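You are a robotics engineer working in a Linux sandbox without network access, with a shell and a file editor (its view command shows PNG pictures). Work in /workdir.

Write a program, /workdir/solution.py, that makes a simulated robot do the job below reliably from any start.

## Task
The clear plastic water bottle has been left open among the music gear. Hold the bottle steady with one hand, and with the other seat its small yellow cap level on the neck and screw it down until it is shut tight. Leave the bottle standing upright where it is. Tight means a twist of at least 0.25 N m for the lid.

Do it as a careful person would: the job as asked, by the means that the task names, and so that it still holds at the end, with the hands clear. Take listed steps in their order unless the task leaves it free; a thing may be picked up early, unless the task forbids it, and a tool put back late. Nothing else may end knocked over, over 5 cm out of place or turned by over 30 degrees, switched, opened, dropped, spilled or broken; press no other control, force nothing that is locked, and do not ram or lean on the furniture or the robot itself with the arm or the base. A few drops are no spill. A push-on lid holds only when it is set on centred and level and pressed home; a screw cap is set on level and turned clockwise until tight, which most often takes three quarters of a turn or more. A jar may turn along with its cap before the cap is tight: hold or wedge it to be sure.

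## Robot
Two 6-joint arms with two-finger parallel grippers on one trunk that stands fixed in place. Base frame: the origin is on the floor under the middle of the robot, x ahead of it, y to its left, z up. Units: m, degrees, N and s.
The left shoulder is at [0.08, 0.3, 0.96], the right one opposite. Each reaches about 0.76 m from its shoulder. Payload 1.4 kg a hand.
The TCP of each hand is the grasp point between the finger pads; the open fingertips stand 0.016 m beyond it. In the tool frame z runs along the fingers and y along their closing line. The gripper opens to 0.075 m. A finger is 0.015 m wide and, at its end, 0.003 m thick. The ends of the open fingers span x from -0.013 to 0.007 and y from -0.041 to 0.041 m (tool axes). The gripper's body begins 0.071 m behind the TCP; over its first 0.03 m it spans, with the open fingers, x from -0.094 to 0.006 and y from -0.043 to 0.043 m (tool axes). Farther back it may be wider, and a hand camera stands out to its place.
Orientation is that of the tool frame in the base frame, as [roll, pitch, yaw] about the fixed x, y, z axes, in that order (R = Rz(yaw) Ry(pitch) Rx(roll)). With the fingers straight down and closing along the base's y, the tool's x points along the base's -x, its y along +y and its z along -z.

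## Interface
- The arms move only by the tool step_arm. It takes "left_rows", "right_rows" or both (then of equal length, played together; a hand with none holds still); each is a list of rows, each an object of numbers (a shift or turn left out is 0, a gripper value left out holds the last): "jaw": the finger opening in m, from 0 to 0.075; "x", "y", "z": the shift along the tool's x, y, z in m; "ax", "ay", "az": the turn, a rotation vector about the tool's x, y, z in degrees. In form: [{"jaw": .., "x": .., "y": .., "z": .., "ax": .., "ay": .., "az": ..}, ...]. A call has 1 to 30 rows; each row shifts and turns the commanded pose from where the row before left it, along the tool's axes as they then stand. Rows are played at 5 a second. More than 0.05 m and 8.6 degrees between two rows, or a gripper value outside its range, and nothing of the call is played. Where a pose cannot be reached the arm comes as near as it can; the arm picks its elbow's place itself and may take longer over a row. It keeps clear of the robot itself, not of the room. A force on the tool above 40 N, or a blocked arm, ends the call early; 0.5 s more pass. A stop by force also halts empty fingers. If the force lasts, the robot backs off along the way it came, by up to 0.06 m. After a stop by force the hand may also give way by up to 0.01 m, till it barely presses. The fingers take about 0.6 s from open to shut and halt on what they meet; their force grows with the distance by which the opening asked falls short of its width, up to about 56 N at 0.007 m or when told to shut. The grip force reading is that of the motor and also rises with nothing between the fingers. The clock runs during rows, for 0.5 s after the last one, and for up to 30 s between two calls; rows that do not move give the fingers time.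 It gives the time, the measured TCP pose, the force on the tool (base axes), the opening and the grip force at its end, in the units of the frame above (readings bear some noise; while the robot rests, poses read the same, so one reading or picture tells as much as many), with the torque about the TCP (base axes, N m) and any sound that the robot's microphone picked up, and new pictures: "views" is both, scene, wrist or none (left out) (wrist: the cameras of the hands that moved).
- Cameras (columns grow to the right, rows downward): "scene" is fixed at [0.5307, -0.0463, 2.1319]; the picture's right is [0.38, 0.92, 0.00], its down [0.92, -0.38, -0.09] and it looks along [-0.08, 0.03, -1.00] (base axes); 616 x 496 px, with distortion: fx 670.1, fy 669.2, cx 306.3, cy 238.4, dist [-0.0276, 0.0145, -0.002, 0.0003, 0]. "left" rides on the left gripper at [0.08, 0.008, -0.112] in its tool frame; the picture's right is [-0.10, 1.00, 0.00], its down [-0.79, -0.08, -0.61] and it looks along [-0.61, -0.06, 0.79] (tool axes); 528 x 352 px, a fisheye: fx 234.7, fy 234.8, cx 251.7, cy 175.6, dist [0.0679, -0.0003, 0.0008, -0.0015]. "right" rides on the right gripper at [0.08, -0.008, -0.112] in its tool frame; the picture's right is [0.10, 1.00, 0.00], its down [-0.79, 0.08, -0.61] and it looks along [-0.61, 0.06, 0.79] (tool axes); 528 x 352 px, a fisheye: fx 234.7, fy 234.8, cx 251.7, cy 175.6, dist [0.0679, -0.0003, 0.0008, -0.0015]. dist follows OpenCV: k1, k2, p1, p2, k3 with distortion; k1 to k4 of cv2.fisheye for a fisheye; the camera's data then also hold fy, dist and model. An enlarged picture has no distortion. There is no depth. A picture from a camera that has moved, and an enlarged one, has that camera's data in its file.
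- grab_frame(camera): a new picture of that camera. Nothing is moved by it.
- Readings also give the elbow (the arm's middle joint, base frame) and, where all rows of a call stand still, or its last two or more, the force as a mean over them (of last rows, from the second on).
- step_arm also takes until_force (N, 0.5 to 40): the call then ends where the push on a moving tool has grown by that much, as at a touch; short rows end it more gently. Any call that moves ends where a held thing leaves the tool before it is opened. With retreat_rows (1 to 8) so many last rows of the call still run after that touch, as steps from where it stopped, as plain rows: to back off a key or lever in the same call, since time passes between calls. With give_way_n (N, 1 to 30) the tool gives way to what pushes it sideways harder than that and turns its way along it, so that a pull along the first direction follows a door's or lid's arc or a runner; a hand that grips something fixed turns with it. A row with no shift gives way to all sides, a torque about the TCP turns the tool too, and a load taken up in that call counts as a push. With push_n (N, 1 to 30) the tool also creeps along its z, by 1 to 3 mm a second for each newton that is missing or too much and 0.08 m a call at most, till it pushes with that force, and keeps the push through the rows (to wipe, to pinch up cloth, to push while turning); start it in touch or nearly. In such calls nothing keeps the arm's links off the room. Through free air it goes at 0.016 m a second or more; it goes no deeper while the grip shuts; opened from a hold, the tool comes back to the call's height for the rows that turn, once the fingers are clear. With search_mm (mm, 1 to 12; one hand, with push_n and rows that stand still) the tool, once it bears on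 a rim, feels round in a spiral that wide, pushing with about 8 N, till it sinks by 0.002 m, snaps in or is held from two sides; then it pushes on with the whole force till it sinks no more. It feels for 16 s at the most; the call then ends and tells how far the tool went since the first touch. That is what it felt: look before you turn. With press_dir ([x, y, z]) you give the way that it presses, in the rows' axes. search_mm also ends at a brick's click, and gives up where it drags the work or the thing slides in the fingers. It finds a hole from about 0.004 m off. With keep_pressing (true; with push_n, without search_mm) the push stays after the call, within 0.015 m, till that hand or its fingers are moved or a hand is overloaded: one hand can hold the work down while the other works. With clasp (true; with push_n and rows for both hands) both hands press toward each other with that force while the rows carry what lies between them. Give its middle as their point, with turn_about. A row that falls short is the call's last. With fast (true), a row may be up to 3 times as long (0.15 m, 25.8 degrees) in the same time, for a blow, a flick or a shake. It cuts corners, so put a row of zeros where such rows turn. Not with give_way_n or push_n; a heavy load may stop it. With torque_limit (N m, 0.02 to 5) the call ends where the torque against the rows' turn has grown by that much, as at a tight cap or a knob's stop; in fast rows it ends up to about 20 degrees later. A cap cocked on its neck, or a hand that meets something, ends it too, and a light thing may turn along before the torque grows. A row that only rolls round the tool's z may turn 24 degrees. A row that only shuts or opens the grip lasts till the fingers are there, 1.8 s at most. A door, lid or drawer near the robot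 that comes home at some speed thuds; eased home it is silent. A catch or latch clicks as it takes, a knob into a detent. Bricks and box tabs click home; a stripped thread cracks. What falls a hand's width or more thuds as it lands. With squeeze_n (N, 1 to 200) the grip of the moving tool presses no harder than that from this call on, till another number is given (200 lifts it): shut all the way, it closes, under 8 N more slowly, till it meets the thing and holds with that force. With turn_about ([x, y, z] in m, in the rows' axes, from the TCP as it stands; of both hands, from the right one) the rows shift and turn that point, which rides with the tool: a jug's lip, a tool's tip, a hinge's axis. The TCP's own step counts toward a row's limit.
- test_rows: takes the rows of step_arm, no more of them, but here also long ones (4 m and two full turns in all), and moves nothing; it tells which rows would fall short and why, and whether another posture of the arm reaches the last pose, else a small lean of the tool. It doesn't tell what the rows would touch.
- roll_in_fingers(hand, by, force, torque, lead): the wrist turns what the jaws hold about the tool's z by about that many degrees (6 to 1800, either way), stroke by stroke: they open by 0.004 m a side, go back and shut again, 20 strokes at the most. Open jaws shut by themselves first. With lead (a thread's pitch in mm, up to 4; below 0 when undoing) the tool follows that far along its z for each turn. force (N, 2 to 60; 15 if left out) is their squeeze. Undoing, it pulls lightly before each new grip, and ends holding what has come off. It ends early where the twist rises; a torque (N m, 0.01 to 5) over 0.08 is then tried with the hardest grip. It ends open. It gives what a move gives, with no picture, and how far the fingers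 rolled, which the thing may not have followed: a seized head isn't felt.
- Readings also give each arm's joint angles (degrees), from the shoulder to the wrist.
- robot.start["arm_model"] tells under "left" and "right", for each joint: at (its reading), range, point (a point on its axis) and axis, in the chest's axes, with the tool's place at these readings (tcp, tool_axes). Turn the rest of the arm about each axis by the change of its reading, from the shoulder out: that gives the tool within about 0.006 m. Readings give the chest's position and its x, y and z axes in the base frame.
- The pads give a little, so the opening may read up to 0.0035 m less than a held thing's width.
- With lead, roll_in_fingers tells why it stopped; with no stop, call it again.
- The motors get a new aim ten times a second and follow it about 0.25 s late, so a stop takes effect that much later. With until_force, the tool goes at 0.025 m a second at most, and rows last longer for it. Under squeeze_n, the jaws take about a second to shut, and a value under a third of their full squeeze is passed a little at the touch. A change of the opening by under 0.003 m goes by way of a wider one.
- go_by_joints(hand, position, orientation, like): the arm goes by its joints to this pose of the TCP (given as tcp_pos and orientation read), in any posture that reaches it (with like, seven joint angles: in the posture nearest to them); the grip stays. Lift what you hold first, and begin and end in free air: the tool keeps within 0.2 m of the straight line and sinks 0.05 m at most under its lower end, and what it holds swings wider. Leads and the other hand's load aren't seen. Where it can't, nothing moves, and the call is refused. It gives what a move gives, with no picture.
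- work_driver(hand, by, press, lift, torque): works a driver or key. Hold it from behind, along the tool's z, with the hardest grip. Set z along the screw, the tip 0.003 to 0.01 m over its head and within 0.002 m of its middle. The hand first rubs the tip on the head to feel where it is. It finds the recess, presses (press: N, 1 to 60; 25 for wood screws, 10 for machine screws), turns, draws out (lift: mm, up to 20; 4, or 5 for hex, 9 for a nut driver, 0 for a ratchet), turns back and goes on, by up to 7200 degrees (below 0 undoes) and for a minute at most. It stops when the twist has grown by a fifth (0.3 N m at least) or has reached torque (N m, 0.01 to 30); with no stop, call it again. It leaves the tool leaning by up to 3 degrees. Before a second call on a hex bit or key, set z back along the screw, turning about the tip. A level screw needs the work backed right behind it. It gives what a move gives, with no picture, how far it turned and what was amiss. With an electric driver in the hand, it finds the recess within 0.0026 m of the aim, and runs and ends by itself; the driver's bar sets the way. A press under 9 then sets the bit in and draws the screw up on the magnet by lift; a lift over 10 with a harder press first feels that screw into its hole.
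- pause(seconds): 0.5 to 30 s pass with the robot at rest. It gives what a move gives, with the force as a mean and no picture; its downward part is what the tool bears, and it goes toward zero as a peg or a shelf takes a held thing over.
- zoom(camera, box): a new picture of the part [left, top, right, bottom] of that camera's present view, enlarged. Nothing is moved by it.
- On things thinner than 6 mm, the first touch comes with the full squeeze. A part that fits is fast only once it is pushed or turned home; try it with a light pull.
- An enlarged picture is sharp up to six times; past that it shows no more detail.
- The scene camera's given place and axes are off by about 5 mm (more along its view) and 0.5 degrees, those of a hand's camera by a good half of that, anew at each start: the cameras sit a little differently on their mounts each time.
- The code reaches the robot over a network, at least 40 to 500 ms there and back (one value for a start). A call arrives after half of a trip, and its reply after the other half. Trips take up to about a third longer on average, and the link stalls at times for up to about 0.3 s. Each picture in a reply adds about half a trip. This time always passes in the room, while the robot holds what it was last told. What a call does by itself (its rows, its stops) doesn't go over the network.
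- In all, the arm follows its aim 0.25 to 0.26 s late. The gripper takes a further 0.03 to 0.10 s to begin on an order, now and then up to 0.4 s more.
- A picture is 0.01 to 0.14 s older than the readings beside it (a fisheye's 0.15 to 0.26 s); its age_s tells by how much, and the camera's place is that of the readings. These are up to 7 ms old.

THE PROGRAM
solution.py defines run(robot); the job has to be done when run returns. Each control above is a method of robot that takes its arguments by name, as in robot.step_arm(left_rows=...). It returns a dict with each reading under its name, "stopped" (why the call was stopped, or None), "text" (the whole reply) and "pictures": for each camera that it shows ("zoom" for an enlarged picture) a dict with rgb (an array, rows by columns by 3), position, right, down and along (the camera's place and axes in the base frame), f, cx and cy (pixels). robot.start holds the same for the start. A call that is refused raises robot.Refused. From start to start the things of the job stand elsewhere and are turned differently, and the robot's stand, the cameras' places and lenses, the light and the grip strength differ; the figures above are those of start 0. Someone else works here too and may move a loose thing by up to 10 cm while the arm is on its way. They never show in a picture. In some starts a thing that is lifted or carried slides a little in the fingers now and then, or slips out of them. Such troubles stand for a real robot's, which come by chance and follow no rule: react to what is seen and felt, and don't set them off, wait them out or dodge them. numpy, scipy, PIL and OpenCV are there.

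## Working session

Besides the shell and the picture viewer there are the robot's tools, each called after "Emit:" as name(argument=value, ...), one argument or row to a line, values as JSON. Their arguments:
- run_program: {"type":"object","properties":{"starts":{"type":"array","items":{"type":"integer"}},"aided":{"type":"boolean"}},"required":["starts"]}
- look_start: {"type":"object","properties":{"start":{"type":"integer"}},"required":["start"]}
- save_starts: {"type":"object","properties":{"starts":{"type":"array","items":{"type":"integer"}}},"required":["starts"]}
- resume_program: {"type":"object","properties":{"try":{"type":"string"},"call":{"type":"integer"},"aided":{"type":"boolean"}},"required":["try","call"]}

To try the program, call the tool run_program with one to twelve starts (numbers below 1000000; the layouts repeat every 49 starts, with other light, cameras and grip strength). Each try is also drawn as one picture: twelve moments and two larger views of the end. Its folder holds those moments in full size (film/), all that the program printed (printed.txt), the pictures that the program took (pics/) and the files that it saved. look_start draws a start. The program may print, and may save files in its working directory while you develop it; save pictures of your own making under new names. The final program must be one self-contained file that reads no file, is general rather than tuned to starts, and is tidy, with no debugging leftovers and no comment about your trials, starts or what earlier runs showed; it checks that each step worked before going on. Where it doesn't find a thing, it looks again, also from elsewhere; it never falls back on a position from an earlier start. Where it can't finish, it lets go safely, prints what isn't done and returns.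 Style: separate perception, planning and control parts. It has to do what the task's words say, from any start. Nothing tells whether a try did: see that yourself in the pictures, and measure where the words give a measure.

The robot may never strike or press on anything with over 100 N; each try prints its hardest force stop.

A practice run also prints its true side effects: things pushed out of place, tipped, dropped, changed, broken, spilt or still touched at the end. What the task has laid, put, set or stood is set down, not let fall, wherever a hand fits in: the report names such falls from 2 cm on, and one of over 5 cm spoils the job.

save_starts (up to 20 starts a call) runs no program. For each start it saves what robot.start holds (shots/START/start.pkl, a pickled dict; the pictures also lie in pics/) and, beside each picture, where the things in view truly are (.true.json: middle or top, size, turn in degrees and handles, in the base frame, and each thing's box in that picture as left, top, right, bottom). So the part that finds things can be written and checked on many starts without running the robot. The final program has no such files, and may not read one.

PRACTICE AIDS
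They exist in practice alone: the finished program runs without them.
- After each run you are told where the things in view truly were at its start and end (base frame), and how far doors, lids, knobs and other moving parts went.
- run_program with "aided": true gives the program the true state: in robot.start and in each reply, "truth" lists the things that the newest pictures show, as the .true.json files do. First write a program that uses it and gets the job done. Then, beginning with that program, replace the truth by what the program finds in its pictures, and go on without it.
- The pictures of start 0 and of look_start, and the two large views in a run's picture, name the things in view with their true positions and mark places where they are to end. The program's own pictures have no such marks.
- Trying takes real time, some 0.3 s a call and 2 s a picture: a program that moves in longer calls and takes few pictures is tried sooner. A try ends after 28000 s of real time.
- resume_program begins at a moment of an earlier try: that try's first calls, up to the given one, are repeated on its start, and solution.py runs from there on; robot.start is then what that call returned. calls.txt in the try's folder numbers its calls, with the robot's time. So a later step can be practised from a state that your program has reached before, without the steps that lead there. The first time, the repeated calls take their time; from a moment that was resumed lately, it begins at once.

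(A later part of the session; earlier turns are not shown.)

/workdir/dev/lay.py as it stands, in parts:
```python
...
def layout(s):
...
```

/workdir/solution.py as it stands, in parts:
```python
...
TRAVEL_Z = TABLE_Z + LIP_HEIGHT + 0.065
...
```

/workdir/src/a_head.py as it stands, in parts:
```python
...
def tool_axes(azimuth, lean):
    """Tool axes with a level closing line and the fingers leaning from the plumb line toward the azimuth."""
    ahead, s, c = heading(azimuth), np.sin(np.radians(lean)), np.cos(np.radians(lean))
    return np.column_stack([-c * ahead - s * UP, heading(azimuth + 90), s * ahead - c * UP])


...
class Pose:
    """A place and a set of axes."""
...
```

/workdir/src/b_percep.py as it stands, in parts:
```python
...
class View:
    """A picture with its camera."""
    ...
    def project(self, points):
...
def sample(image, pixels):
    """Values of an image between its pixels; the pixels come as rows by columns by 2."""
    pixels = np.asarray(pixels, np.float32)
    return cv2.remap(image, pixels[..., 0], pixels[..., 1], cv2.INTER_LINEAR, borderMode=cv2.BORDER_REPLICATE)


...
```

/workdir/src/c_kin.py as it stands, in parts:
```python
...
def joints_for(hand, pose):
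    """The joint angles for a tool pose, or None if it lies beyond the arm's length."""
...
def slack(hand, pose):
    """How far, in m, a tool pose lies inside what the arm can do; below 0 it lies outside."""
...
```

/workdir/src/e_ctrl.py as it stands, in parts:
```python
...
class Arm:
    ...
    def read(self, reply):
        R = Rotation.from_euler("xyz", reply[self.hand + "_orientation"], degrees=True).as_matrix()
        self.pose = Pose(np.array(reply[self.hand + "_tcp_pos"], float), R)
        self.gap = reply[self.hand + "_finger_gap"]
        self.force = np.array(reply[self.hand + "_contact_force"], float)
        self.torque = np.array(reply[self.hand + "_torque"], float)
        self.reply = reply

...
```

```bash
cd /workdir && cat dev/e7.py dev/e10.py dev/show.py dev/lay.py dev/t_plan.py
```

```text
def run(robot):
  try: go(robot)
  finally: save()
def go(robot):
    st=robot.start; LOG.append(('start',st))
    B=np.array(truth(st,'water bottle')['centre']); C=np.array(truth(st,'lid')['centre']); B[2]=C[2]=0.75
    R=Arm(robot,'right'); L=Arm(robot,'left'); ER=Eye(robot,R); EL=Eye(robot,L)
    print(joints_for('right',R.pose), st['right_joint angles'])
    R.move(R.aim.moved(.05*UP)); L.move(L.aim.moved(.05*UP))
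    az=azimuth_of(C-BASES['right']); h=heading(az); lean=50
    R.move(Pose(C+.12*UP-.08*h,tool_axes(az,lean)),jaw=0.055)
    R.move(Pose(C+.06*UP-.009*h,tool_axes(az,lean)))
    cap=fit_outline(ER.zoom(C+.015*UP,44,'cap'),cap_outline,upright(C+.01*UP),.006,.02,.012,6); print('cap',cap.support,fmt((cap.pose.p-C)*1e3))
    def grasp(cap,az,lean,clear):
        Rt=cap.R@tool_axes(az,lean); return Pose(cap.point(clear*UP)-Rt@[0.007,0,0.016],Rt)
    G=grasp(upright(cap.pose.p,cap.pose.axis),az,lean,.004)
    R.move(G.moved(.01*UP)); R.settle(G.moved(.01*UP),.002,.004); rep(R,'pre')
    R.move(R.aim.moved(-.01*UP),stride=.004); R.settle(G,.0015,.0015); rep(R,'at')
    R.grip(0,25); rep(R,'shut')
    held=R.pose.inverse()@cap.pose
    R.move(R.aim.moved(.04*UP-.01*h),stride=.01); R.move(Pose(np.array([.55,-.2,1.0]),R.aim.R))
    azl=azimuth_of(B-BASES['left'])-15; hl=heading(azl)
    L.move(Pose(B+.2*UP-.11*hl,tool_axes(azl,78))); L.move(Pose(B+.125*UP-.08*hl,tool_axes(azl,78)))
    bot=upright(B)
    for i in range(2):
        f=fit_outline(EL.zoom(bot.point(.12*UP),130,'bottle'),bottle_outline,bot,.11,.03 if i==0 else .008,.02 if i==0 else .006,6); bot=upright(f.pose.p,f.pose.axis); print('bot',f.support,fmt((bot.p-B)*1e3),fmt(np.degrees(bot.axis[:2])))
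        H=bot@Pose(.098*UP+.002*hl,tool_axes(azl,80)); P=H.moved(-(0.065 if i==0 else .045)*hl)
        L.move(P); L.settle(P,.0015,.003); rep(L,'prehold')
    L.move(L.aim.moved(.045*hl),stride=.008); L.settle(H,.0015,.003); rep(L,'hold')
    L.grip(0,30); rep(L,'shut')
    EL.zoom(bot.point(.14*UP),130,'held'); print(truth(EL.last,'water bottle'))
    azb=azimuth_of(B-BASES['right'])+25; hb=heading(azb)
    R.move(Pose(B+.275*UP-.07*hb,tool_axes(azb,lean))); R.move(Pose(B+.255*UP-.009*hb,tool_axes(azb,lean)))
    neck=upright(B+.01*UP)
    def see(tag,wide=False):
        nonlocal neck,held
        v=ER.zoom((neck.point(.2*UP)+R.pose.point(held.p)+.01*UP)/2,58 if wide else 44,tag)
        n=fit_outline(v,ring_outline,neck,.2,.018 if wide else .006,.012 if wide else .006,6 if wide else 3); neck=upright(n.pose.p,n.pose.axis)
        c=fit_outline(v,held_cap_outline,R.pose@held,.006,.006,.006,5); cp=upright(c.pose.p,c.pose.axis); held=R.pose.inverse()@cp
        rel=neck.inverse()@cp; t=truth(ER.last,'lid'); b=truth(ER.last,'water bottle')
        print('  ',tag,'sup %.2f %.2f'%(n.support,c.support),'rel',fmt(rel.p*1e3),'tilt',fmt(np.degrees(rel.axis[:2])),'neck',fmt(neck.point(.2*UP)*1e3),fmt(np.degrees(neck.axis[:2])),'held',fmt(held.p*1e3),'| true',t and (t['centre'],t['yaw'],t['tilt']),b and (b['centre'],b['yaw'],b['tilt']))
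        return cp
    def onto(cp,z):
        T=turn_between(cp.axis,neck.axis); Rt=T@R.pose.R
        return Pose(neck.point(z*UP)-Rt@held.p,Rt)
    cp=see('over',True)
    for z in (.222,.217):
        T=onto(cp,z); R.move(Pose(R.aim.p+T.p-R.pose.p,T.R),stride=.005); R.settle(T,.0008,.002); rep(R,'z%.3f'%z); cp=see('z%.3f'%z)
    for i in range(5):
        R.move(R.aim.moved(-.005*UP),stride=.0025); rep(R,'down'); cp=see('down%d'%i)
    for k in range(5):
        c=neck.point(.21*UP); a0=R.aim
        def arcp(a0,deg):
            T=turn(np.radians(deg)*neck.axis); d=a0.p-R.pose.p
            return Pose(c+T@(R.pose.p-c)+d,T@a0.R)
        R.follow([arcp(a0,-d) for d in np.arange(4,53,4)],torque_limit=0.35); rep(R,'turn'); cp=see('turn%d'%k)
        R.aim.p; R.move(R.aim.moved((R.pose.p-R.aim.p)[2]*UP)); R.grip(.048); 
        G=grasp(cp,azb,lean,.005); a0=R.aim
        R.follow([arcp(a0,d) for d in np.arange(6.5,53,6.5)]); held=R.pose.inverse()@cp; cp=see('back%d'%k)
        G=grasp(upright(cp.p,neck.axis),azb,lean,.005); R.settle(G,.001,.0015); rep(R,'regrip')
        R.grip(0,25); held=R.pose.inverse()@cp; R.move(R.aim.moved(-.008*UP))
def run(robot):
  try: go(robot)
  finally: save()
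def go(robot):
    st=robot.start; LOG.append(('start',st))
    B=np.array(truth(st,'water bottle')['centre']); t=truth(st,'lid'); C=np.array(t['centre']) if t else np.array([.615,.021,.75]); B[2]=C[2]=0.75
    arms={h:Arm(robot,h) for h in HANDS}; cams={h:Camera(robot,h,arms[h]) for h in HANDS}; cams['scene']=Camera(robot,'scene')
    for h,sg in (('right',-1),('left',1)):
        A=arms[h]; A.move(A.pose.moved(.1*UP),.045)
        T=Pose(np.array([.38,sg*.24,1.10]),tool_axes(-sg*45,48)); A.move(T,.045,jaw=.075); rep(A,'park'); print(fmt((A.pose.p-T.p)*1e3))
        cams[h].calibrate(); LOG.append(('cal_'+h,cams[h].last))
    for n,c in cams.items():
        LOG.append(('wide_'+n,robot.grab_frame(camera=n)))
        o=[]
        for P,h,ol in ((B,.2,ring_outline),(C,.0065,cap_outline)):
            v=c.close_up(P+h*UP,.05); LOG.append((n+'_%d'%(h*10),c.last)); d=np.linalg.norm(P+h*UP-v.eye)
            f=fit_outline(v,ol,upright(P),h,.035,.08*d,4)
            q=at_height(v,f.pose.point(h*UP),.75+h,*((.009,.03) if n=='scene' else (.05,.012)))
            o.append((f.support,f.pose.point(h*UP)-P-h*UP,q-P))
        print(n,'%.2f'%c.mount_support,*['%.2f %s %s'%(a,fmt(b*1e3,0),fmt(q[:2]*1e3,0)) for a,b,q in o],'rel',fmt((o[0][2]-o[1][2])[:2]*1e3,0))
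    c.close_up(np.array([.55,0,.9]),.22); LOG.append(('scene_all',c.last))
import sys,pickle,numpy as np,cv2
# usage: show.py out ncols scale run:tag ...
out=sys.argv[1]; n=int(sys.argv[2]); sc=float(sys.argv[3]); ims=[]; cache={}
for a in sys.argv[4:]:
    run,tags=a.split(':')
    if run not in cache: cache[run]=pickle.load(open(f'runs/{run}/log.pkl','rb'))
    for tag in tags.split(','):
      for t,r in cache[run]:
        if t==tag and r.get('pictures'):
            for k,p in r['pictures'].items():
                im=cv2.resize(p['rgb'][...,::-1],None,fx=sc,fy=sc,interpolation=cv2.INTER_AREA)
                if k!='scene' and not tag.startswith('scene'): im=im[::-1,::-1]
                im=np.ascontiguousarray(im); cv2.putText(im,run[4:]+' '+tag,(5,18),0,0.5,(0,255,0),1); ims.append(im)
H=max(i.shape[0] for i in ims);W=max(i.shape[1] for i in ims)
ims=[cv2.copyMakeBorder(i,0,H-i.shape[0],0,W-i.shape[1],0) for i in ims]
while len(ims)%n: ims.append(np.zeros_like(ims[0]))
cv2.imwrite(out,np.vstack([np.hstack(ims[i:i+n]) for i in range(0,len(ims),n)]))
import json,glob,numpy as np,pickle
def layout(s):
    B=C=None
    for f in glob.glob(f'/workdir/shots/{s}/pics/*.true.json'):
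        for t in json.load(open(f))['things']:
            if t['name']=='water bottle': B=np.array([*t['centre'][:2],.75])
            if t['name']=='lid': C=np.array([*t['centre'][:2],.75])
    if C is None:
        for f in glob.glob(f'/workdir/shots/{s}/pics/*.true.json'):
            for t in json.load(open(f))['things']:
                if t['name']=='tape recorder': C=np.array([t['centre'][0]+.063,t['centre'][1]-.431,.75])
    return B,C
import sys,time; sys.path.insert(0,'dev')
for f in ('a_head','c_kin','d_plan'): exec(open(f'src/{f}.py').read())
from lay import layout
for s in range(49):
    B,C=layout(s); t=time.time(); able=able_hands(B); cap=upright(C); u=(C[0]+C[1])/2**.5
    w,p=plan_pick(cap,B,able); o='%2d %s %2.0f'%(s,p.hand[0],w*1e3)
    if w<ENOUGH:
        q,spot=plan_shift(cap,B,able,lambda way:np.all(np.abs((way[:,0]+way[:,1])/2**.5-u+.04)<.1))
        if q is None: print(o,'FAIL'); continue
        hi,lo=plan_approach(q,cap,B)
        o+=' shift %s d%.0f b%d m%.0f lo%.0f by %s'%(q.hand[0],q.azimuth-natural_azimuth(q.hand,C),q.bank,1e3*margin(q.hand,q.pose(cap),B),1e3*margin(q.hand,lo,B),np.round((spot-C)[:2]*1e3)); cap=upright(spot); w,p=plan_pick(cap,B,able); o+=' -> %s %.0f'%(p.hand[0],w*1e3)
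    hi,lo=plan_approach(p,cap,B); hw,ha=plan_hold(other(p.hand),B)
    r1=stroke_range(p.hand,upright(B),p.lean,ha); r2=stroke_range(p.hand,upright(B),59,ha)
    print(o,'L%d d%.0f'%(p.lean,p.azimuth-natural_azimuth(p.hand,cap.p)),'way %.0f'%(1e3*min(margin(p.hand,x,B) for x in line(lo,hi,.02,9))),'hold %.0f %.0f %.0f'%(hw*1e3,ha,1e3*slack(other(p.hand),hold_pose(upright(B),ha,.075,.13))),'str',np.round(r1),round(r2[0]-r2[1]),'%.1fs'%(time.time()-t))
for post in range(4): print([round(1e3*slack(h,lookout_pose(h,post))) for h in HANDS])
```

View /workdir/start0/pics/000_scene.png

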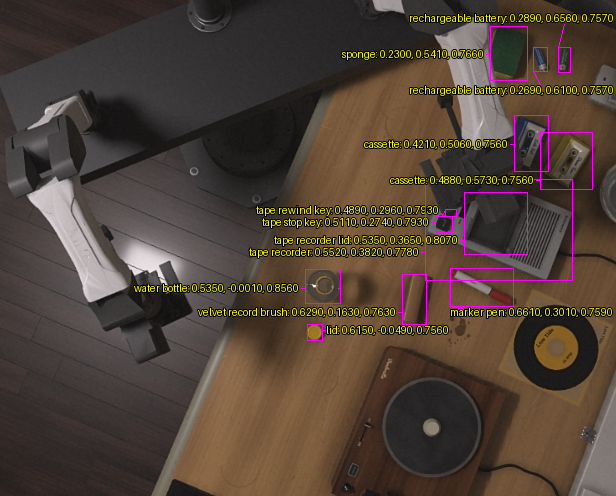

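```bash
cd /workdir && ls runs && cat runs/016*/printed.txt | head -30; ls runs/016* | head -20; cat shots/0/pics/*scene.true.json | head -c 2500
```

```text
002_start1
005_start16
006_start16
007_start24
008_start24
008_start3
009_start1
009_start12
009_start14
009_start45
010_start42
011_start1
012_start1
013_start1
014_start1
014_start12
014_start14
014_start16
014_start24
014_start3
015_start12
015_start20
015_start21
015_start42
015_start47
015_start8
016_start19
016_start20
0.986827552318573 [ 0.  0. -0.]
ease -0.07688955759349951
hover    r p[623.8 -63.0 1047.0] e[-0.6 -3.0 4.7] r[0.2 -0.6 -0.9] F[-9 -3 -4] T[0.05 -0.03 -0.03] g0.0 el27 n0 
look     r p[670.9 -12.2 816.8] e[-1.2 -2.3 4.6] r[-0.2 0.2 -0.0] F[-7 -4 1] T[-0.02 0.04 0.05] g0.0 el34 n0 
look 0.78 [687.3 29.4 755.1] [0.4 -0.0] in tool [16.3 19.8 61.0] ([0.686, 0.021, 0.756], 0) [0.611, 0.055, 0.856]
near     r p[679.9 21.5 796.4] e[2.6 -1.1 7.9] r[0.2 -1.0 0.3] F[-8 -4 2] T[0.03 -0.14 0.05] g0.0 el15 n0 
near 0.75 [686.5 29.5 755.1] [0.0 -0.6] in tool [17.4 1.4 24.5] ([0.686, 0.021, 0.756], 0) [0.611, 0.055, 0.856]
touch    r p[681.2 22.8 783.2] e[5.9 0.0 7.1] r[0.3 -1.9 0.1] F[8 4 -1] T[-0.04 -0.02 0.00] g0.0 el19 n0 
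touch 0.66 [686.6 29.5 755.7] [0.4 -0.5] in tool [7.4 1.3 15.1] ([0.686, 0.021, 0.756], 0) [0.611, 0.055, 0.856]
press    r p[681.0 23.0 782.7] e[3.3 -0.3 7.3] r[-0.0 -1.2 0.2] F[-6 -4 3] T[-0.02 -0.06 0.06] g0.0 el18 n0 
press 0.49 [685.8 29.2 753.0] [2.1 0.4] in tool [9.4 1.1 16.0] ([0.686, 0.021, 0.756], 0) [0.611, 0.055, 0.856]
drag     r p[685.8 4.1 783.0] e[4.2 3.3 3.5] r[0.5 -1.1 -0.3] F[7 3 -1] T[0.03 0.00 -0.01] g0.0 el24 n0 
drag1 0.47 [687.0 23.2 754.7] [1.6 1.2] in tool [5.1 13.4 20.2] ([0.686, 0.021, 0.757], 0) [0.611, 0.055, 0.856]
drag     r p[681.3 -17.4 770.5] e[-2.1 1.8 -8.9] r[-0.3 0.6 -0.3] F[8 3 -2] T[0.04 0.02 -0.06] g0.0 el30 n0 
drag2 0.21 [681.0 -4.9 756.0] [0.0 -0.7] in tool [-3.3 9.3 7.5] ([0.686, 0.021, 0.756], 0) [0.611, 0.055, 0.856]
drag     r p[682.0 -37.2 770.2] e[-3.1 2.0 -9.2] r[-0.2 1.0 -0.3] F[8 3 -3] T[0.02 0.05 -0.05] g0.0 el34 n0 
drag3 0.22 [692.6 -29.4 751.6] [1.7 1.2] in tool [-3.2 -1.4 14.3] ([0.686, 0.021, 0.756], 0) [0.611, 0.055, 0.856]
drag     r p[683.9 -58.2 769.7] e[-3.0 0.9 -9.6] r[-0.2 1.0 -0.4] F[5 2 -2] T[0.04 -0.01 -0.03] g0.0 el37 n0 
drag4 0.22 [687.4 -48.0 751.5] [1.6 1.1] in tool [-1.3 5.2 11.1] ([0.686, 0.021, 0.756], 0) [0.611, 0.055, 0.856]
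up 0.35 [704.1 -59.1 764.5] [4.1 3.5] in tool [0.9 -14.8 22.5] ([0.686, 0.021, 0.756], 0) [0.611, 0.055, 0.856]
1.0 [ 0. -0. -0.]
ease -0.16981811600002597
hover    l p[597.8 5.4 1042.9] e[-0.3 3.5 0.7] r[-0.1 -0.0 0.6] F[-12 6 -6] T[-0.03 -0.11 0.03] g0.0 el25 n0 
look     l p[639.3 -50.5 817.2] e[-1.0 2.3 5.0] r[0.1 0.1 -0.3] F[-8 6 2] T[-0.01 0.02 -0.09] g0.0 el33 n0 
look 0.77 [652.4 -95.7 764.4] [-3.2 -0.3] in tool [8.2 -20.7 57.4] ([0.651, -0.085, 0.756], 0) [0.582, -0.117, 0.856]
near     l p[641.7 -87.5 803.8] e[0.8 0.6 6.6] r[-0.4 -0.5 -0.3] F[-8 4 1] T[-0.04 -0.06 -0.04] g0.0 el24 n0 
near 0.76 [652.4 -95.1 765.1] [-3.6 0.3] in tool [15.1 1.3 24.3] ([0.651, -0.085, 0.756], 0) [0.582, -0.117, 0.856]
touch    l p[644.4 -86.5 796.8] e[2.2 -3.0 13.9] r[-0.4 -0.9 -0.3] F[1 -0 1] T[0.03 0.08 -0.05] g0.0 el25 n0 
touch 0.77 [652.9 -93.4 764.7] [-3.7 0.2] in tool [10.7 0.2 18.8] ([0.651, -0.085, 0.756], 0) [0.582, -0.117, 0.856]
press    l p[646.0 -86.7 793.4] e[5.2 -1.2 18.5] r[-0.9 -1.3 0.2] F[3 -2 2] T[-0.02 0.13 0.00] g0.0 el25 n0 
runs/016_start19:
calls.txt
film
film.png
log.pkl
pics
printed.txt
solution.py

runs/016_start20:
calls.txt
film
film.png
log.pkl
pics
printed.txt
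solution.py
{"time_s": 0.0, "things": [{"name": "water bottle", "centre": [0.535, -0.001, 0.856], "size": [0.064, 0.064, 0.213], "yaw": 54.0, "tilt": 0, "foot_top_z": [0.75, 0.963], "box": [305, 269, 340, 303]}, {"name": "tape record key", "centre": [0.443, 0.342, 0.793], "handles": [[0.443, 0.342, 0.796]], "moves": "slides", "axis": [0.0, 0.0, -1.0], "now": -0.0, "shut_open": [0.0, 0.002]}, {"name": "tape play key", "centre": [0.466, 0.319, 0.793], "handles": [[0.466, 0.319, 0.796]], "moves": "slides", "axis": [0.0, 0.0, -1.0], "now": -0.0, "shut_open": [0.0, 0.002]}, {"name": "tape rewind key", "centre": [0.489, 0.296, 0.793], "handles": [[0.489, 0.296, 0.796]], "moves": "slides", "axis": [0.0, 0.0, -1.0], "now": -0.0, "shut_open": [0.0, 0.002], "box": [445, 209, 456, 216]}, {"name": "tape stop key", "centre": [0.511, 0.274, 0.793], "handles": [[0.511, 0.274, 0.796]], "moves": "slides", "axis": [0.0, 0.0, -1.0], "now": -0.0, "shut_open": [0.0, 0.002], "box": [435, 216, 452, 232]}, {"name": "tape recorder lid", "centre": [0.535, 0.365, 0.807], "handles": [[0.505, 0.335, 0.807]], "moves": "turns", "axis": [-0.71, 0.71, 0.0], "pivot": [0.571, 0.402, 0.808], "now": -0.0, "shut_open": [0.0, 100.0], "box": [464, 192, 527, 254]}, {"name": "cassette", "centre": [0.354, 0.438, 0.756], "size": [0.1, 0.064, 0.012], "yaw": -37.0, "tilt": 0, "foot_top_z": [0.75, 0.762]}, {"name": "tape recorder", "centre": [0.552, 0.382, 0.778], "size": [0.148, 0.258, 0.056], "yaw": -45.0, "tilt": 0, "foot_top_z": [0.75, 0.806], "box": [425, 179, 572, 280]}, {"name": "cassette", "centre": [0.421, 0.506, 0.756], "size": [0.1, 0.064, 0.012], "yaw": -46.0, "tilt": 0, "foot_top_z": [0.75, 0.762], "box": [514, 115, 548, 171]}, {"name": "marker pen", "centre": [0.661, 0.301, 0.759], "size": [0.135, 0.02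, 0.018], "yaw": 40.0, "tilt": 0, "foot_top_z": [0.75, 0.768], "box": [450, 268, 513, 306]}, {"name": "velvet record brush", "centre": [0.629, 0.163, 0.763], "size": [0.1, 0.03, 0.027], "yaw": -35.0, "tilt": 0, "foot_top_z": [0.75, 0.777], "box": [402, 274, 426, 324]}, {"name": "cassette", "centre": [0.488, 0.573, 0.756], "size": [0.1, 0.064, 0.012], "yaw": -55.0, "tilt": 0, "foot_top_z": [0.75, 0.762], "box": [540, 132, 592, 189]}, {"name": "sponge", "centre": [0.23, 0.541, 0.766], "corners": [[0.283, 0.535, 0.753], [0.215, 0.593, 0.753], [0.176, 0.547, 0.767], [0.245, 0.489, 0.779]], "top_z": 0.782, "box": [490, 26, 527, 80]}, {"name": "lid", "centre": [0.615, -0.049, 0.756], "size": [0.032, 0.032, 0.
```

```bash
cd /workdir && cut -c1-215 runs/013_start1/printed.txt | head -90
```

```text
start    r p[488.3 95.5 982.1] e[0.0 0.0 0.0] r[0.0 0.0 0.0] F[-0 -1 4] T[-0.09 0.09 -0.01] g30.4 el50 n0 
    true ([0.49, 0.094, 0.961], 100.0, 2) ([0.488, 0.092, 0.857], 112.0, 2) L [-0.06 0.30 -0.10] [-0 1 2] []
t4       r p[487.6 95.7 982.8] e[-0.3 -0.2 0.7] r[0.3 -0.4 1.6] F[6 3 6] T[-0.12 0.13 0.46] g30.4 el52 n0 
   turned [0.3 -0.3 -2.4]
    true ([0.49, 0.094, 0.961], 98.0, 2) ([0.488, 0.092, 0.857], 112.0, 2) L [-0.19 0.12 -0.22] [0 1 2] []
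t8       r p[487.1 96.0 983.0] e[-0.4 -0.3 0.9] r[0.2 -0.5 2.0] F[8 4 5] T[-0.10 0.17 0.53] g30.4 el54 n0 
   turned [0.2 -0.3 -6.0]
    true ([0.49, 0.094, 0.961], 95.0, 1) ([0.488, 0.092, 0.857], 112.0, 2) L [-0.19 0.03 -0.28] [-0 1 0] []
t12      r p[487.0 96.2 982.7] e[-0.2 -0.5 0.6] r[0.4 -0.7 2.0] F[3 2 5] T[-0.09 0.17 0.50] g30.4 el56 n0 
   turned [0.3 -0.3 -10.0]
    true ([0.49, 0.094, 0.961], 91.0, 1) ([0.488, 0.092, 0.857], 112.0, 2) L [-0.15 0.20 -0.32] [1 2 2] []
t16      r p[487.0 96.8 982.6] e[0.1 -0.4 0.4] r[0.1 -0.5 2.4] F[3 1 4] T[-0.08 0.10 0.55] g30.4 el57 n0 
   turned [-0.0 -0.1 -13.6]
    true ([0.49, 0.094, 0.96], 89.0, 2) ([0.488, 0.092, 0.857], 112.0, 2) L [-0.23 0.22 -0.38] [1 1 2] []
t20      r p[487.7 97.2 982.4] e[1.1 -0.4 0.2] r[-0.1 -0.9 2.1] F[4 2 5] T[-0.07 0.14 0.48] g30.4 el58 n0 
   turned [-0.2 -0.3 -17.9]
    true ([0.49, 0.094, 0.96], 88.0, 2) ([0.488, 0.092, 0.857], 112.0, 2) L [-0.12 0.25 -0.24] [0 0 1] []
t24      r p[488.3 98.0 982.4] e[2.0 -0.1 0.2] r[-0.5 -0.8 1.7] F[-0 -2 3] T[0.00 0.03 0.46] g30.4 el58 n0 
   turned [-0.5 -0.2 -22.3]
    true ([0.49, 0.094, 0.96], 87.0, 1) ([0.488, 0.092, 0.857], 112.0, 1) L [-0.16 0.24 -0.26] [1 1 1] []
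t28      r p[488.7 98.5 982.6] e[2.6 -0.1 0.4] r[-0.3 -1.2 1.7] F[5 2 5] T[-0.08 0.10 0.51] g30.4 el58 n0 
   turned [-0.3 -0.4 -26.3]
    true ([0.489, 0.093, 0.96], 87.0, 1) ([0.487, 0.092, 0.857], 112.0, 1) L [-0.19 0.23 -0.35] [0 1 2] []
t32      r p[488.1 98.7 982.0] e[2.1 -0.4 -0.2] r[-0.5 -1.1 2.1] F[-1 -2 1] T[0.07 -0.09 0.60] g30.0 el58 n0 
   turned [-0.5 -0.4 -29.9]
    true ([0.489, 0.093, 0.96], 87.0, 1) ([0.487, 0.092, 0.857], 111.0, 1) L [-0.13 0.10 -0.43] [0 1 1] []
t36      r p[487.4 97.9 981.6] e[1.6 -1.8 -0.6] r[-0.7 -1.2 2.2] F[-6 -9 -1] T[0.14 -0.07 0.66] g30.0 el58 n0 
   turned [-0.7 -0.4 -33.7]
    true ([0.487, 0.092, 0.96], 86.0, 1) ([0.486, 0.091, 0.857], 111.0, 1) L [-0.25 -0.04 -0.48] [-0 2 2] []
t40      r p[488.7 98.2 981.7] e[3.0 -2.0 -0.6] r[-0.1 -1.0 1.4] F[-6 -7 0] T[0.07 -0.11 0.46] g29.6 el57 n0 
   turned [-0.2 0.1 -38.6]
    true ([0.487, 0.091, 0.96], 86.0, 1) ([0.486, 0.091, 0.857], 111.0, 1) L [-0.04 0.06 -0.33] [1 2 1] []
t44      r p[489.0 98.9 981.2] e[3.3 -1.8 -1.1] r[-0.4 -0.9 1.4] F[-8 -10 0] T[0.09 -0.07 0.59] g29.6 el55 n0 
   turned [-0.5 0.2 -42.6]
    true ([0.487, 0.091, 0.96], 86.0, 1) ([0.486, 0.091, 0.857], 111.0, 1) L [-0.07 0.02 -0.33] [0 1 2] []
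t48      r p[490.2 98.8 981.6] e[4.6 -2.5 -0.7] r[-0.1 -0.7 0.2] F[-4 -7 1] T[0.15 -0.04 0.35] g28.5 el52 n0 
   turned [-0.3 0.7 -47.8]
    true ([0.487, 0.091, 0.96], 86.0, 1) ([0.486, 0.091, 0.857], 111.0, 0) L [-0.03 0.02 -0.25] [-0 2 2] []
t52      r p[495.4 99.8 986.8] e[0.0 0.0 0.0] r[0.0 0.0 0.0] F[-3 -2 -1] T[0.08 -0.09 0.00] g7.4 el49 n0 stopped in row 1 (right hand): the held thing left the tool; the commanded pose is now the measured one
   turned [1.1 0.1 -53.0]
    true ([0.487, 0.091, 0.96], 86.0, 0) ([0.486, 0.091, 0.857], 111.0, 0) L [-0.05 -0.05 -0.04] [-0 0 -1] []
clock: 143.8
left_tcp_pos: [0.4877, 0.0918, 0.829]
left_orientation: [-168.5, 76.7, 149.4]
left_contact_force: [-0.4, 0.3, -0.7]
left_torque: [-0.05, -0.05, -0.04]
left_finger_gap: 0.0608
left_finger_force: 25.6
left_joint angles: [18.2, 38.3, 0.0, 137.4, -71.5, 66.4, -3.1]
left_elbow: [0.2341, 0.2429, 1.1671]
right_tcp_pos: [0.4954, 0.0998, 0.9868]
right_orientation: [175.2, 52.8, -167.9]
right_contact_force: [-2.8, -2.5, -1.4]
right_torque: [0.08, -0.09, 0.0]
right_finger_gap: 0.0074
right_finger_force: 0.0
right_joint angles: [47.4, 39.3, 0.0, 63.1, 28.6, 112.9, 22.3]
right_elbow: [0.1871, -0.162, 1.1643]
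right joints allow a turn about the tool's z of: [90.0, -80.0]
chest position: [-0.0002, -0.0001, 0.9599]
chest axes: [[1.0, 0.0, 0.0], [0.0, 1.0, 0.0], [0.0, 0.0, 1.0]]
stopped in row 1 (right hand): the held thing left the tool; the commanded pose is now the measured one
```

```bash
cd /workdir && cut -c1-235 runs/012_start1/printed.txt | head -70
```

```text
start    r p[488.3 95.5 982.1] e[0.0 0.0 0.0] r[0.0 0.0 0.0] F[-0 -1 4] T[-0.09 0.09 -0.01] g30.4 el50 n0 
Traceback (most recent call last):
  File "solution.py", line 471, in run
    try: go(robot)
         ~~^^^^^^^
  File "solution.py", line 480, in go
    rep(R,'start'); tr('s')
                    ~~^^^^^
  File "solution.py", line 479, in tr
    t=truth(r,'lid'); b=truth(r,'water bottle'); print('    true',t and (t['centre'],t['yaw'],t['tilt']),b and (b['centre'],b['yaw'],b['tilt']),'L',fmt(r['left_torque'],2),fmt(r['left_contact_force'],0),r.get('sound'))
                                                                                                                                                        ~^^^^^^^^^^^^^^^
KeyError: 'left_torque'
```

```bash
cd /workdir && cut -c1-225 runs/011_start1/printed.txt | head -52
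```

```text
[-0.3 26.8 79.5 73.5  0.4 -0.3] [-0.3, 26.8, 0.0, 93.2, 59.7, 90.4, -0.3]
cap 0.8977830410003662 [4.4 6.0 9.5]
pre      r p[647.7 -11.8 790.6] e[0.8 -1.7 5.6] r[-0.3 -0.0 0.1] F[-8 -4 2] T[-0.10 -0.02 -0.02] g55.0 el48 n1 
at       r p[647.9 -12.3 778.7] e[1.2 -1.3 4.8] r[0.2 -0.4 -0.2] F[-4 -2 0] T[0.01 -0.03 -0.01] g55.0 el49 n3 
shut     r p[647.5 -11.4 778.6] e[0.8 -0.4 4.7] r[0.3 -0.4 -0.1] F[-5 -2 1] T[-0.03 -0.05 0.05] g30.4 el49 n3 
bot 0.8260846138000488 [-6.6 1.7 -16.6] [3.5 0.3]
prehold  l p[436.7 136.3 829.4] e[-1.4 2.5 -0.6] r[0.3 0.1 -0.1] F[-1 1 3] T[0.04 0.03 -0.04] g74.9 el139 n1 
bot 0.8097761869430542 [-7.5 3.2 -18.5] [4.3 0.0]
prehold  l p[453.6 124.4 828.7] e[-1.2 2.8 0.1] r[0.1 -0.0 0.1] F[-2 2 -2] T[-0.05 -0.14 -0.03] g74.9 el134 n2 
hold     l p[488.0 93.8 829.9] e[-0.2 1.3 3.4] r[-0.1 -0.8 -0.2] F[-2 1 3] T[0.00 -0.05 -0.03] g74.9 el124 n1 
shut     l p[488.0 94.2 828.6] e[-0.2 1.7 2.1] r[-0.0 -0.5 -0.1] F[-2 1 3] T[0.08 0.01 0.05] g60.8 el124 n1 
{'name': 'water bottle', 'centre': [0.486, 0.093, 0.857], 'size': [0.064, 0.064, 0.213], 'yaw': 112.0, 'tilt': 0, 'foot_top_z': [0.75, 0.963]}
   over sup 0.97 0.98 rel [-0.9 -8.9 227.8] tilt [-1.0 1.9] neck [489.0 100.4 960.4] [0.5 -1.8] held [10.6 -4.0 17.4] | true ([0.486, 0.083, 0.984], -3.0, 2) ([0.486, 0.093, 0.857], 112.0, 0)
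z0.222   r p[482.6 94.6 1001.5] e[-0.1 -1.9 3.5] r[-0.1 -0.4 0.1] F[-6 -6 -2] T[0.00 -0.08 0.05] g30.4 el47 n3 
   z0.222 sup 0.96 0.98 rel [-0.5 0.4 222.1] tilt [0.4 0.2] neck [488.9 100.1 960.3] [0.4 -1.8] held [10.5 -4.1 17.3] | true ([0.486, 0.092, 0.978], -3.0, 2) ([0.486, 0.093, 0.857], 112.0, 0)
z0.217   r p[483.1 93.8 997.2] e[-0.1 0.6 -9.2] r[-0.8 1.1 -0.1] F[4 3 1] T[0.01 0.01 0.00] g30.4 el49 n4 
   z0.217 sup 0.93 0.98 rel [-0.8 0.2 216.7] tilt [0.3 0.3] neck [489.7 99.4 961.0] [0.2 -2.0] held [11.0 -3.9 17.5] | true ([0.486, 0.092, 0.973], -3.0, 1) ([0.486, 0.092, 0.857], 112.0, 0)
down     r p[483.3 93.9 994.9] e[0.1 0.7 -6.5] r[-0.6 0.8 -0.1] F[4 3 2] T[-0.05 0.02 -0.02] g30.4 el50 n4 
   down0 sup 0.96 0.96 rel [-0.3 0.7 214.7] tilt [0.1 0.1] neck [490.0 99.3 961.0] [0.0 -2.1] held [10.5 -4.3 17.6] | true ([0.486, 0.092, 0.971], -3.0, 1) ([0.486, 0.092, 0.857], 112.0, 0)
down     r p[483.8 94.0 990.7] e[0.6 0.8 -5.7] r[-0.6 0.8 -0.2] F[4 2 1] T[-0.06 0.09 -0.01] g30.4 el51 n4 
   down1 sup 0.96 0.98 rel [-0.1 0.5 210.8] tilt [-0.2 0.0] neck [490.2 99.3 960.8] [0.2 -2.0] held [10.5 -4.2 17.5] | true ([0.486, 0.093, 0.967], -3.0, 1) ([0.486, 0.092, 0.857], 112.0, 0)
down     r p[484.4 93.9 987.3] e[1.2 0.7 -4.1] r[-0.7 0.6 -0.2] F[6 4 2] T[-0.10 0.04 -0.01] g30.4 el52 n4 
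   down2 sup 0.95 0.99 rel [0.2 1.0 206.7] tilt [-0.8 -0.3] neck [490.3 98.5 961.2] [0.4 -2.1] held [10.8 -4.0 17.6] | true ([0.487, 0.092, 0.963], -3.0, 0) ([0.486, 0.092, 0.857], 112.0, 0)
down     r p[484.4 94.0 987.0] e[1.2 0.8 0.6] r[-0.4 0.4 -0.1] F[5 4 3] T[-0.15 0.15 -0.01] g30.4 el52 n4 
   down3 sup 0.92 0.98 rel [0.3 1.1 206.7] tilt [-1.0 -0.2] neck [490.4 98.5 960.8] [0.4 -2.1] held [11.0 -4.2 17.6] | true ([0.487, 0.093, 0.963], -3.0, 0) ([0.486, 0.093, 0.857], 112.0, 0)
down     r p[484.8 93.9 987.2] e[1.6 0.7 5.8] r[0.1 -0.1 -0.2] F[9 6 5] T[-0.15 0.25 -0.01] g30.4 el54 n4 
   down4 sup 0.91 0.99 rel [0.4 1.4 206.6] tilt [-0.9 -0.1] neck [490.6 98.6 961.1] [0.2 -2.1] held [10.9 -3.8 17.9] | true ([0.487, 0.093, 0.963], -3.0, 0) ([0.486, 0.093, 0.857], 112.0, 0)
turn     r p[482.2 98.4 985.5] e[-0.3 -0.9 3.9] r[0.3 0.2 0.2] F[-0 -2 -0] T[0.17 0.02 0.11] g30.4 el51 n4 
   turn0 sup 0.91 0.90 rel [0.2 -0.1 206.3] tilt [0.2 -0.5] neck [489.5 98.5 960.1] [-0.5 -1.4] held [10.5 -2.9 17.4] | true ([0.487, 0.094, 0.963], -55.0, 1) ([0.487, 0.093, 0.857], 112.0, 0)
   back0 sup 0.94 0.91 rel [0.3 1.1 206.0] tilt [-0.6 -0.2] neck [491.1 98.1 959.8] [0.5 -1.6] held [14.3 -5.7 19.8] | true ([0.487, 0.093, 0.963], -55.0, 0) ([0.487, 0.093, 0.857], 112.0, 0)
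regrip   r p[488.3 91.8 987.2] e[-1.9 1.7 4.8] r[0.3 -0.6 0.1] F[-6 -4 -2] T[0.04 -0.04 -0.03] g48.4 el49 n2 
turn     r p[486.0 97.7 986.1] e[-2.4 2.8 11.6] r[1.1 -0.6 0.9] F[-8 -9 0] T[0.08 -0.12 0.16] g30.4 el49 n2 
   turn1 sup 0.92 0.98 rel [0.5 0.1 205.7] tilt [-0.2 -1.1] neck [492.9 97.6 959.0] [1.0 -0.9] held [11.8 -3.4 19.1] | true ([0.49, 0.094, 0.962], -106.0, 1) ([0.488, 0.093, 0.857], 112.0, 1)
   back1 sup 0.89 0.99 rel [0.2 1.0 205.5] tilt [-0.5 -0.4] neck [493.0 98.8 960.3] [1.1 -1.9] held [14.6 -2.9 22.7] | true ([0.489, 0.094, 0.962], -107.0, 1) ([0.488, 0.093, 0.857], 112.0, 1)
regrip   r p[490.2 91.1 985.5] e[-2.3 1.2 -6.7] r[-0.8 0.7 0.3] F[-3 -1 -3] T[-0.01 -0.02 -0.03] g48.4 el47 n3 
turn     r p[486.0 97.9 984.6] e[-4.0 2.5 0.2] r[0.6 1.1 0.6] F[4 3 0] T[0.15 0.07 0.09] g30.4 el46 n3 
   turn2 sup 0.90 0.96 rel [0.2 -0.0 205.2] tilt [-0.1 -0.8] neck [492.5 98.2 959.9] [0.4 -1.4] held [10.5 -2.7 17.5] | true ([0.49, 0.094, 0.962], -158.0, 1) ([0.488, 0.093, 0.857], 112.0, 1)
   back2 sup 0.92 0.99 rel [0.4 1.6 204.7] tilt [-0.9 -0.2] neck [493.9 98.1 960.4] [1.2 -2.0] held [14.3 -1.7 20.5] | true ([0.49, 0.094, 0.962], -159.0, 1) ([0.488, 0.093, 0.857], 112.0, 1)
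regrip   r p[492.2 91.1 984.2] e[-1.6 2.1 5.1] r[0.0 -0.5 0.0] F[-11 -6 -4] T[0.01 -0.08 -0.07] g48.4 el47 n3 
turn     r p[489.5 97.4 983.3] e[-3.4 3.7 12.0] r[0.9 -0.8 1.1] F[-7 -7 -0] T[0.12 -0.03 0.10] g30.4 el48 n3 
   turn3 sup 0.87 0.98 rel [1.0 0.3 204.3] tilt [0.2 -0.6] neck [495.8 97.2 959.4] [0.8 -1.2] held [10.3 -3.3 17.9] | true ([0.492, 0.095, 0.961], 150.0, 2) ([0.489, 0.094, 0.857], 113.0, 2)
   back3 sup 0.93 0.99 rel [0.3 1.3 204.2] tilt [-0.8 0.1] neck [494.0 97.0 960.4] [1.5 -1.8] held [13.8 2.0 18.1] | true ([0.49, 0.093, 0.961], 150.0, 1) ([0.487, 0.092, 0.857], 112.0, 1)
regrip   r p[492.6 90.3 984.4] e[-0.0 3.1 -8.1] r[-0.9 0.4 0.3] F[6 4 1] T[-0.05 0.06 0.00] g48.4 el47 n3 
turn     r p[484.2 96.9 982.6] e[-6.2 3.8 -2.1] r[0.2 1.0 2.3] F[-7 -9 1] T[0.38 0.00 0.45] g30.4 el48 n3 
   turn4 sup 0.83 0.90 rel [0.7 0.2 203.8] tilt [0.3 -0.3] neck [491.5 96.6 959.6] [-0.1 -1.1] held [9.4 -3.4 18.2] | true ([0.489, 0.093, 0.961], 100.0, 1) ([0.487, 0.091, 0.857], 112.0, 1)
   back4 sup 0.90 0.95 rel [0.4 1.4 203.4] tilt [-1.1 -0.6] neck [492.9 97.0 960.5] [1.0 -1.6] held [12.6 1.8 18.8] | true ([0.489, 0.093, 0.961], 100.0, 1) ([0.487, 0.091, 0.857], 112.0, 1)
regrip   r p[491.1 91.4 984.2] e[-1.2 2.4 5.5] r[0.1 -0.6 -0.1] F[2 0 2] T[-0.04 0.06 0.01] g48.4 el48 n8 
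```

```bash
cd /workdir && cat > dev/t_desk.py <<'EOF'
import sys,time,pickle; sys.path.insert(0,'dev')
for f in ('a_head','b_percep','c_kin','d_plan'): exec(open(f'src/{f}.py').read())
from lay import layout
ims=[]
for s in (5,6,8,16,19,20,24,28,30,33,39,41):
    B,C=layout(s); st=pickle.load(open(f'shots/{s}/start.pkl','rb')); v=View(st['pictures']['scene'])
    g=np.arange(-.2,.2,.002); x,y=np.meshgrid(g,-g,indexing='ij'); P=C+np.stack([-x,y,0*x],-1)
    px=v.project(P); H=sample(v.hues,px); rgb=sample(v.rgb,px)
    r=np.hypot(x,y); desk=np.median(H[(r>.03)&(r<.08)],axis=0); d=H-desk
    ok=(np.abs(d[...,0])<.13)&(np.abs(d[...,1])<.12)&(d[...,2]>-.75)&(d[...,2]<.6)
    im=rgb.copy(); im2=rgb.copy(); im2[~ok]=(0,0,255)
    ims.append(np.vstack([im,im2])[...,::-1]); print(s,np.round(desk,2),end='; ')
cv2.imwrite('dev/t.png',np.vstack([np.hstack(ims[:6]),np.hstack(ims[6:])]).astype(np.uint8))
print()
for x,y,az,lean in ((0.36,0.25,45,30),(0.45,0.27,70,30),(0.48,0.27,70,35),(0.32,0.14,20,22),(0.45,0.2,10,20),(0.42,0.2,0,15),(.5,.2,20,32),(.5,.25,60,35)):
    p=Pose(np.array([x,y,TRAVEL_Z+.04]),tool_axes(-az,lean)); print(x,y,az,lean,round(slack('left',p)*1e3),joints_for('left',p))
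EOF
python3 dev/t_desk.py
```

```text
5 [ 0.36 -0.31  4.59]; 6 [ 0.28 -0.29  4.51]; 8 [ 0.27 -0.25  4.66]; 16 [ 0.19 -0.24  4.39]; 19 [ 0.26 -0.24  4.61]; 20 [ 0.24 -0.23  4.47]; 24 [ 0.28 -0.27  4.48]; 28 [ 0.28 -0.29  4.58]; 30 [ 0.32 -0.22  4.61]; 33 [ 0.32 -0.25  4.41]; 39 [ 0.25 -0.28  4.5 ]; 41 [ 0.27 -0.24  4.7 ]; 
0.36 0.25 45 30 40 [-3.87191005 -4.08488869 74.76783427 85.81360788 19.2003433  37.09766935]
0.45 0.27 70 30 -24 [  1.8849946   26.37956539  36.4404045  107.00309513  28.37349072
  69.3059894 ]
0.48 0.27 70 35 -32 [  3.68809204  34.56917016  24.52598517 109.77878269  33.40051399
  70.34048269]
0.32 0.14 20 22 30 [-32.47952096   0.18247806  69.30252071  88.9867376   -4.64311525
 -11.59634554]
0.45 0.2 10 20 3 [-14.55700212  26.78938233  35.29383556  97.97501587  -1.5571355
  -4.28323663]
0.42 0.2 0 15 -13 [-15.54634087  24.90450632  37.43517528 103.1856471   -3.97769255
 -15.04100817]
0.5 0.2 20 32 31 [-11.89451998  24.75328745  41.78498565  81.71967226   4.28493066
   6.88670549]
0.5 0.25 60 35 -4 [  0.19445451  33.77838553  26.56959324 100.4618902   29.84809648
  55.03486316]
```

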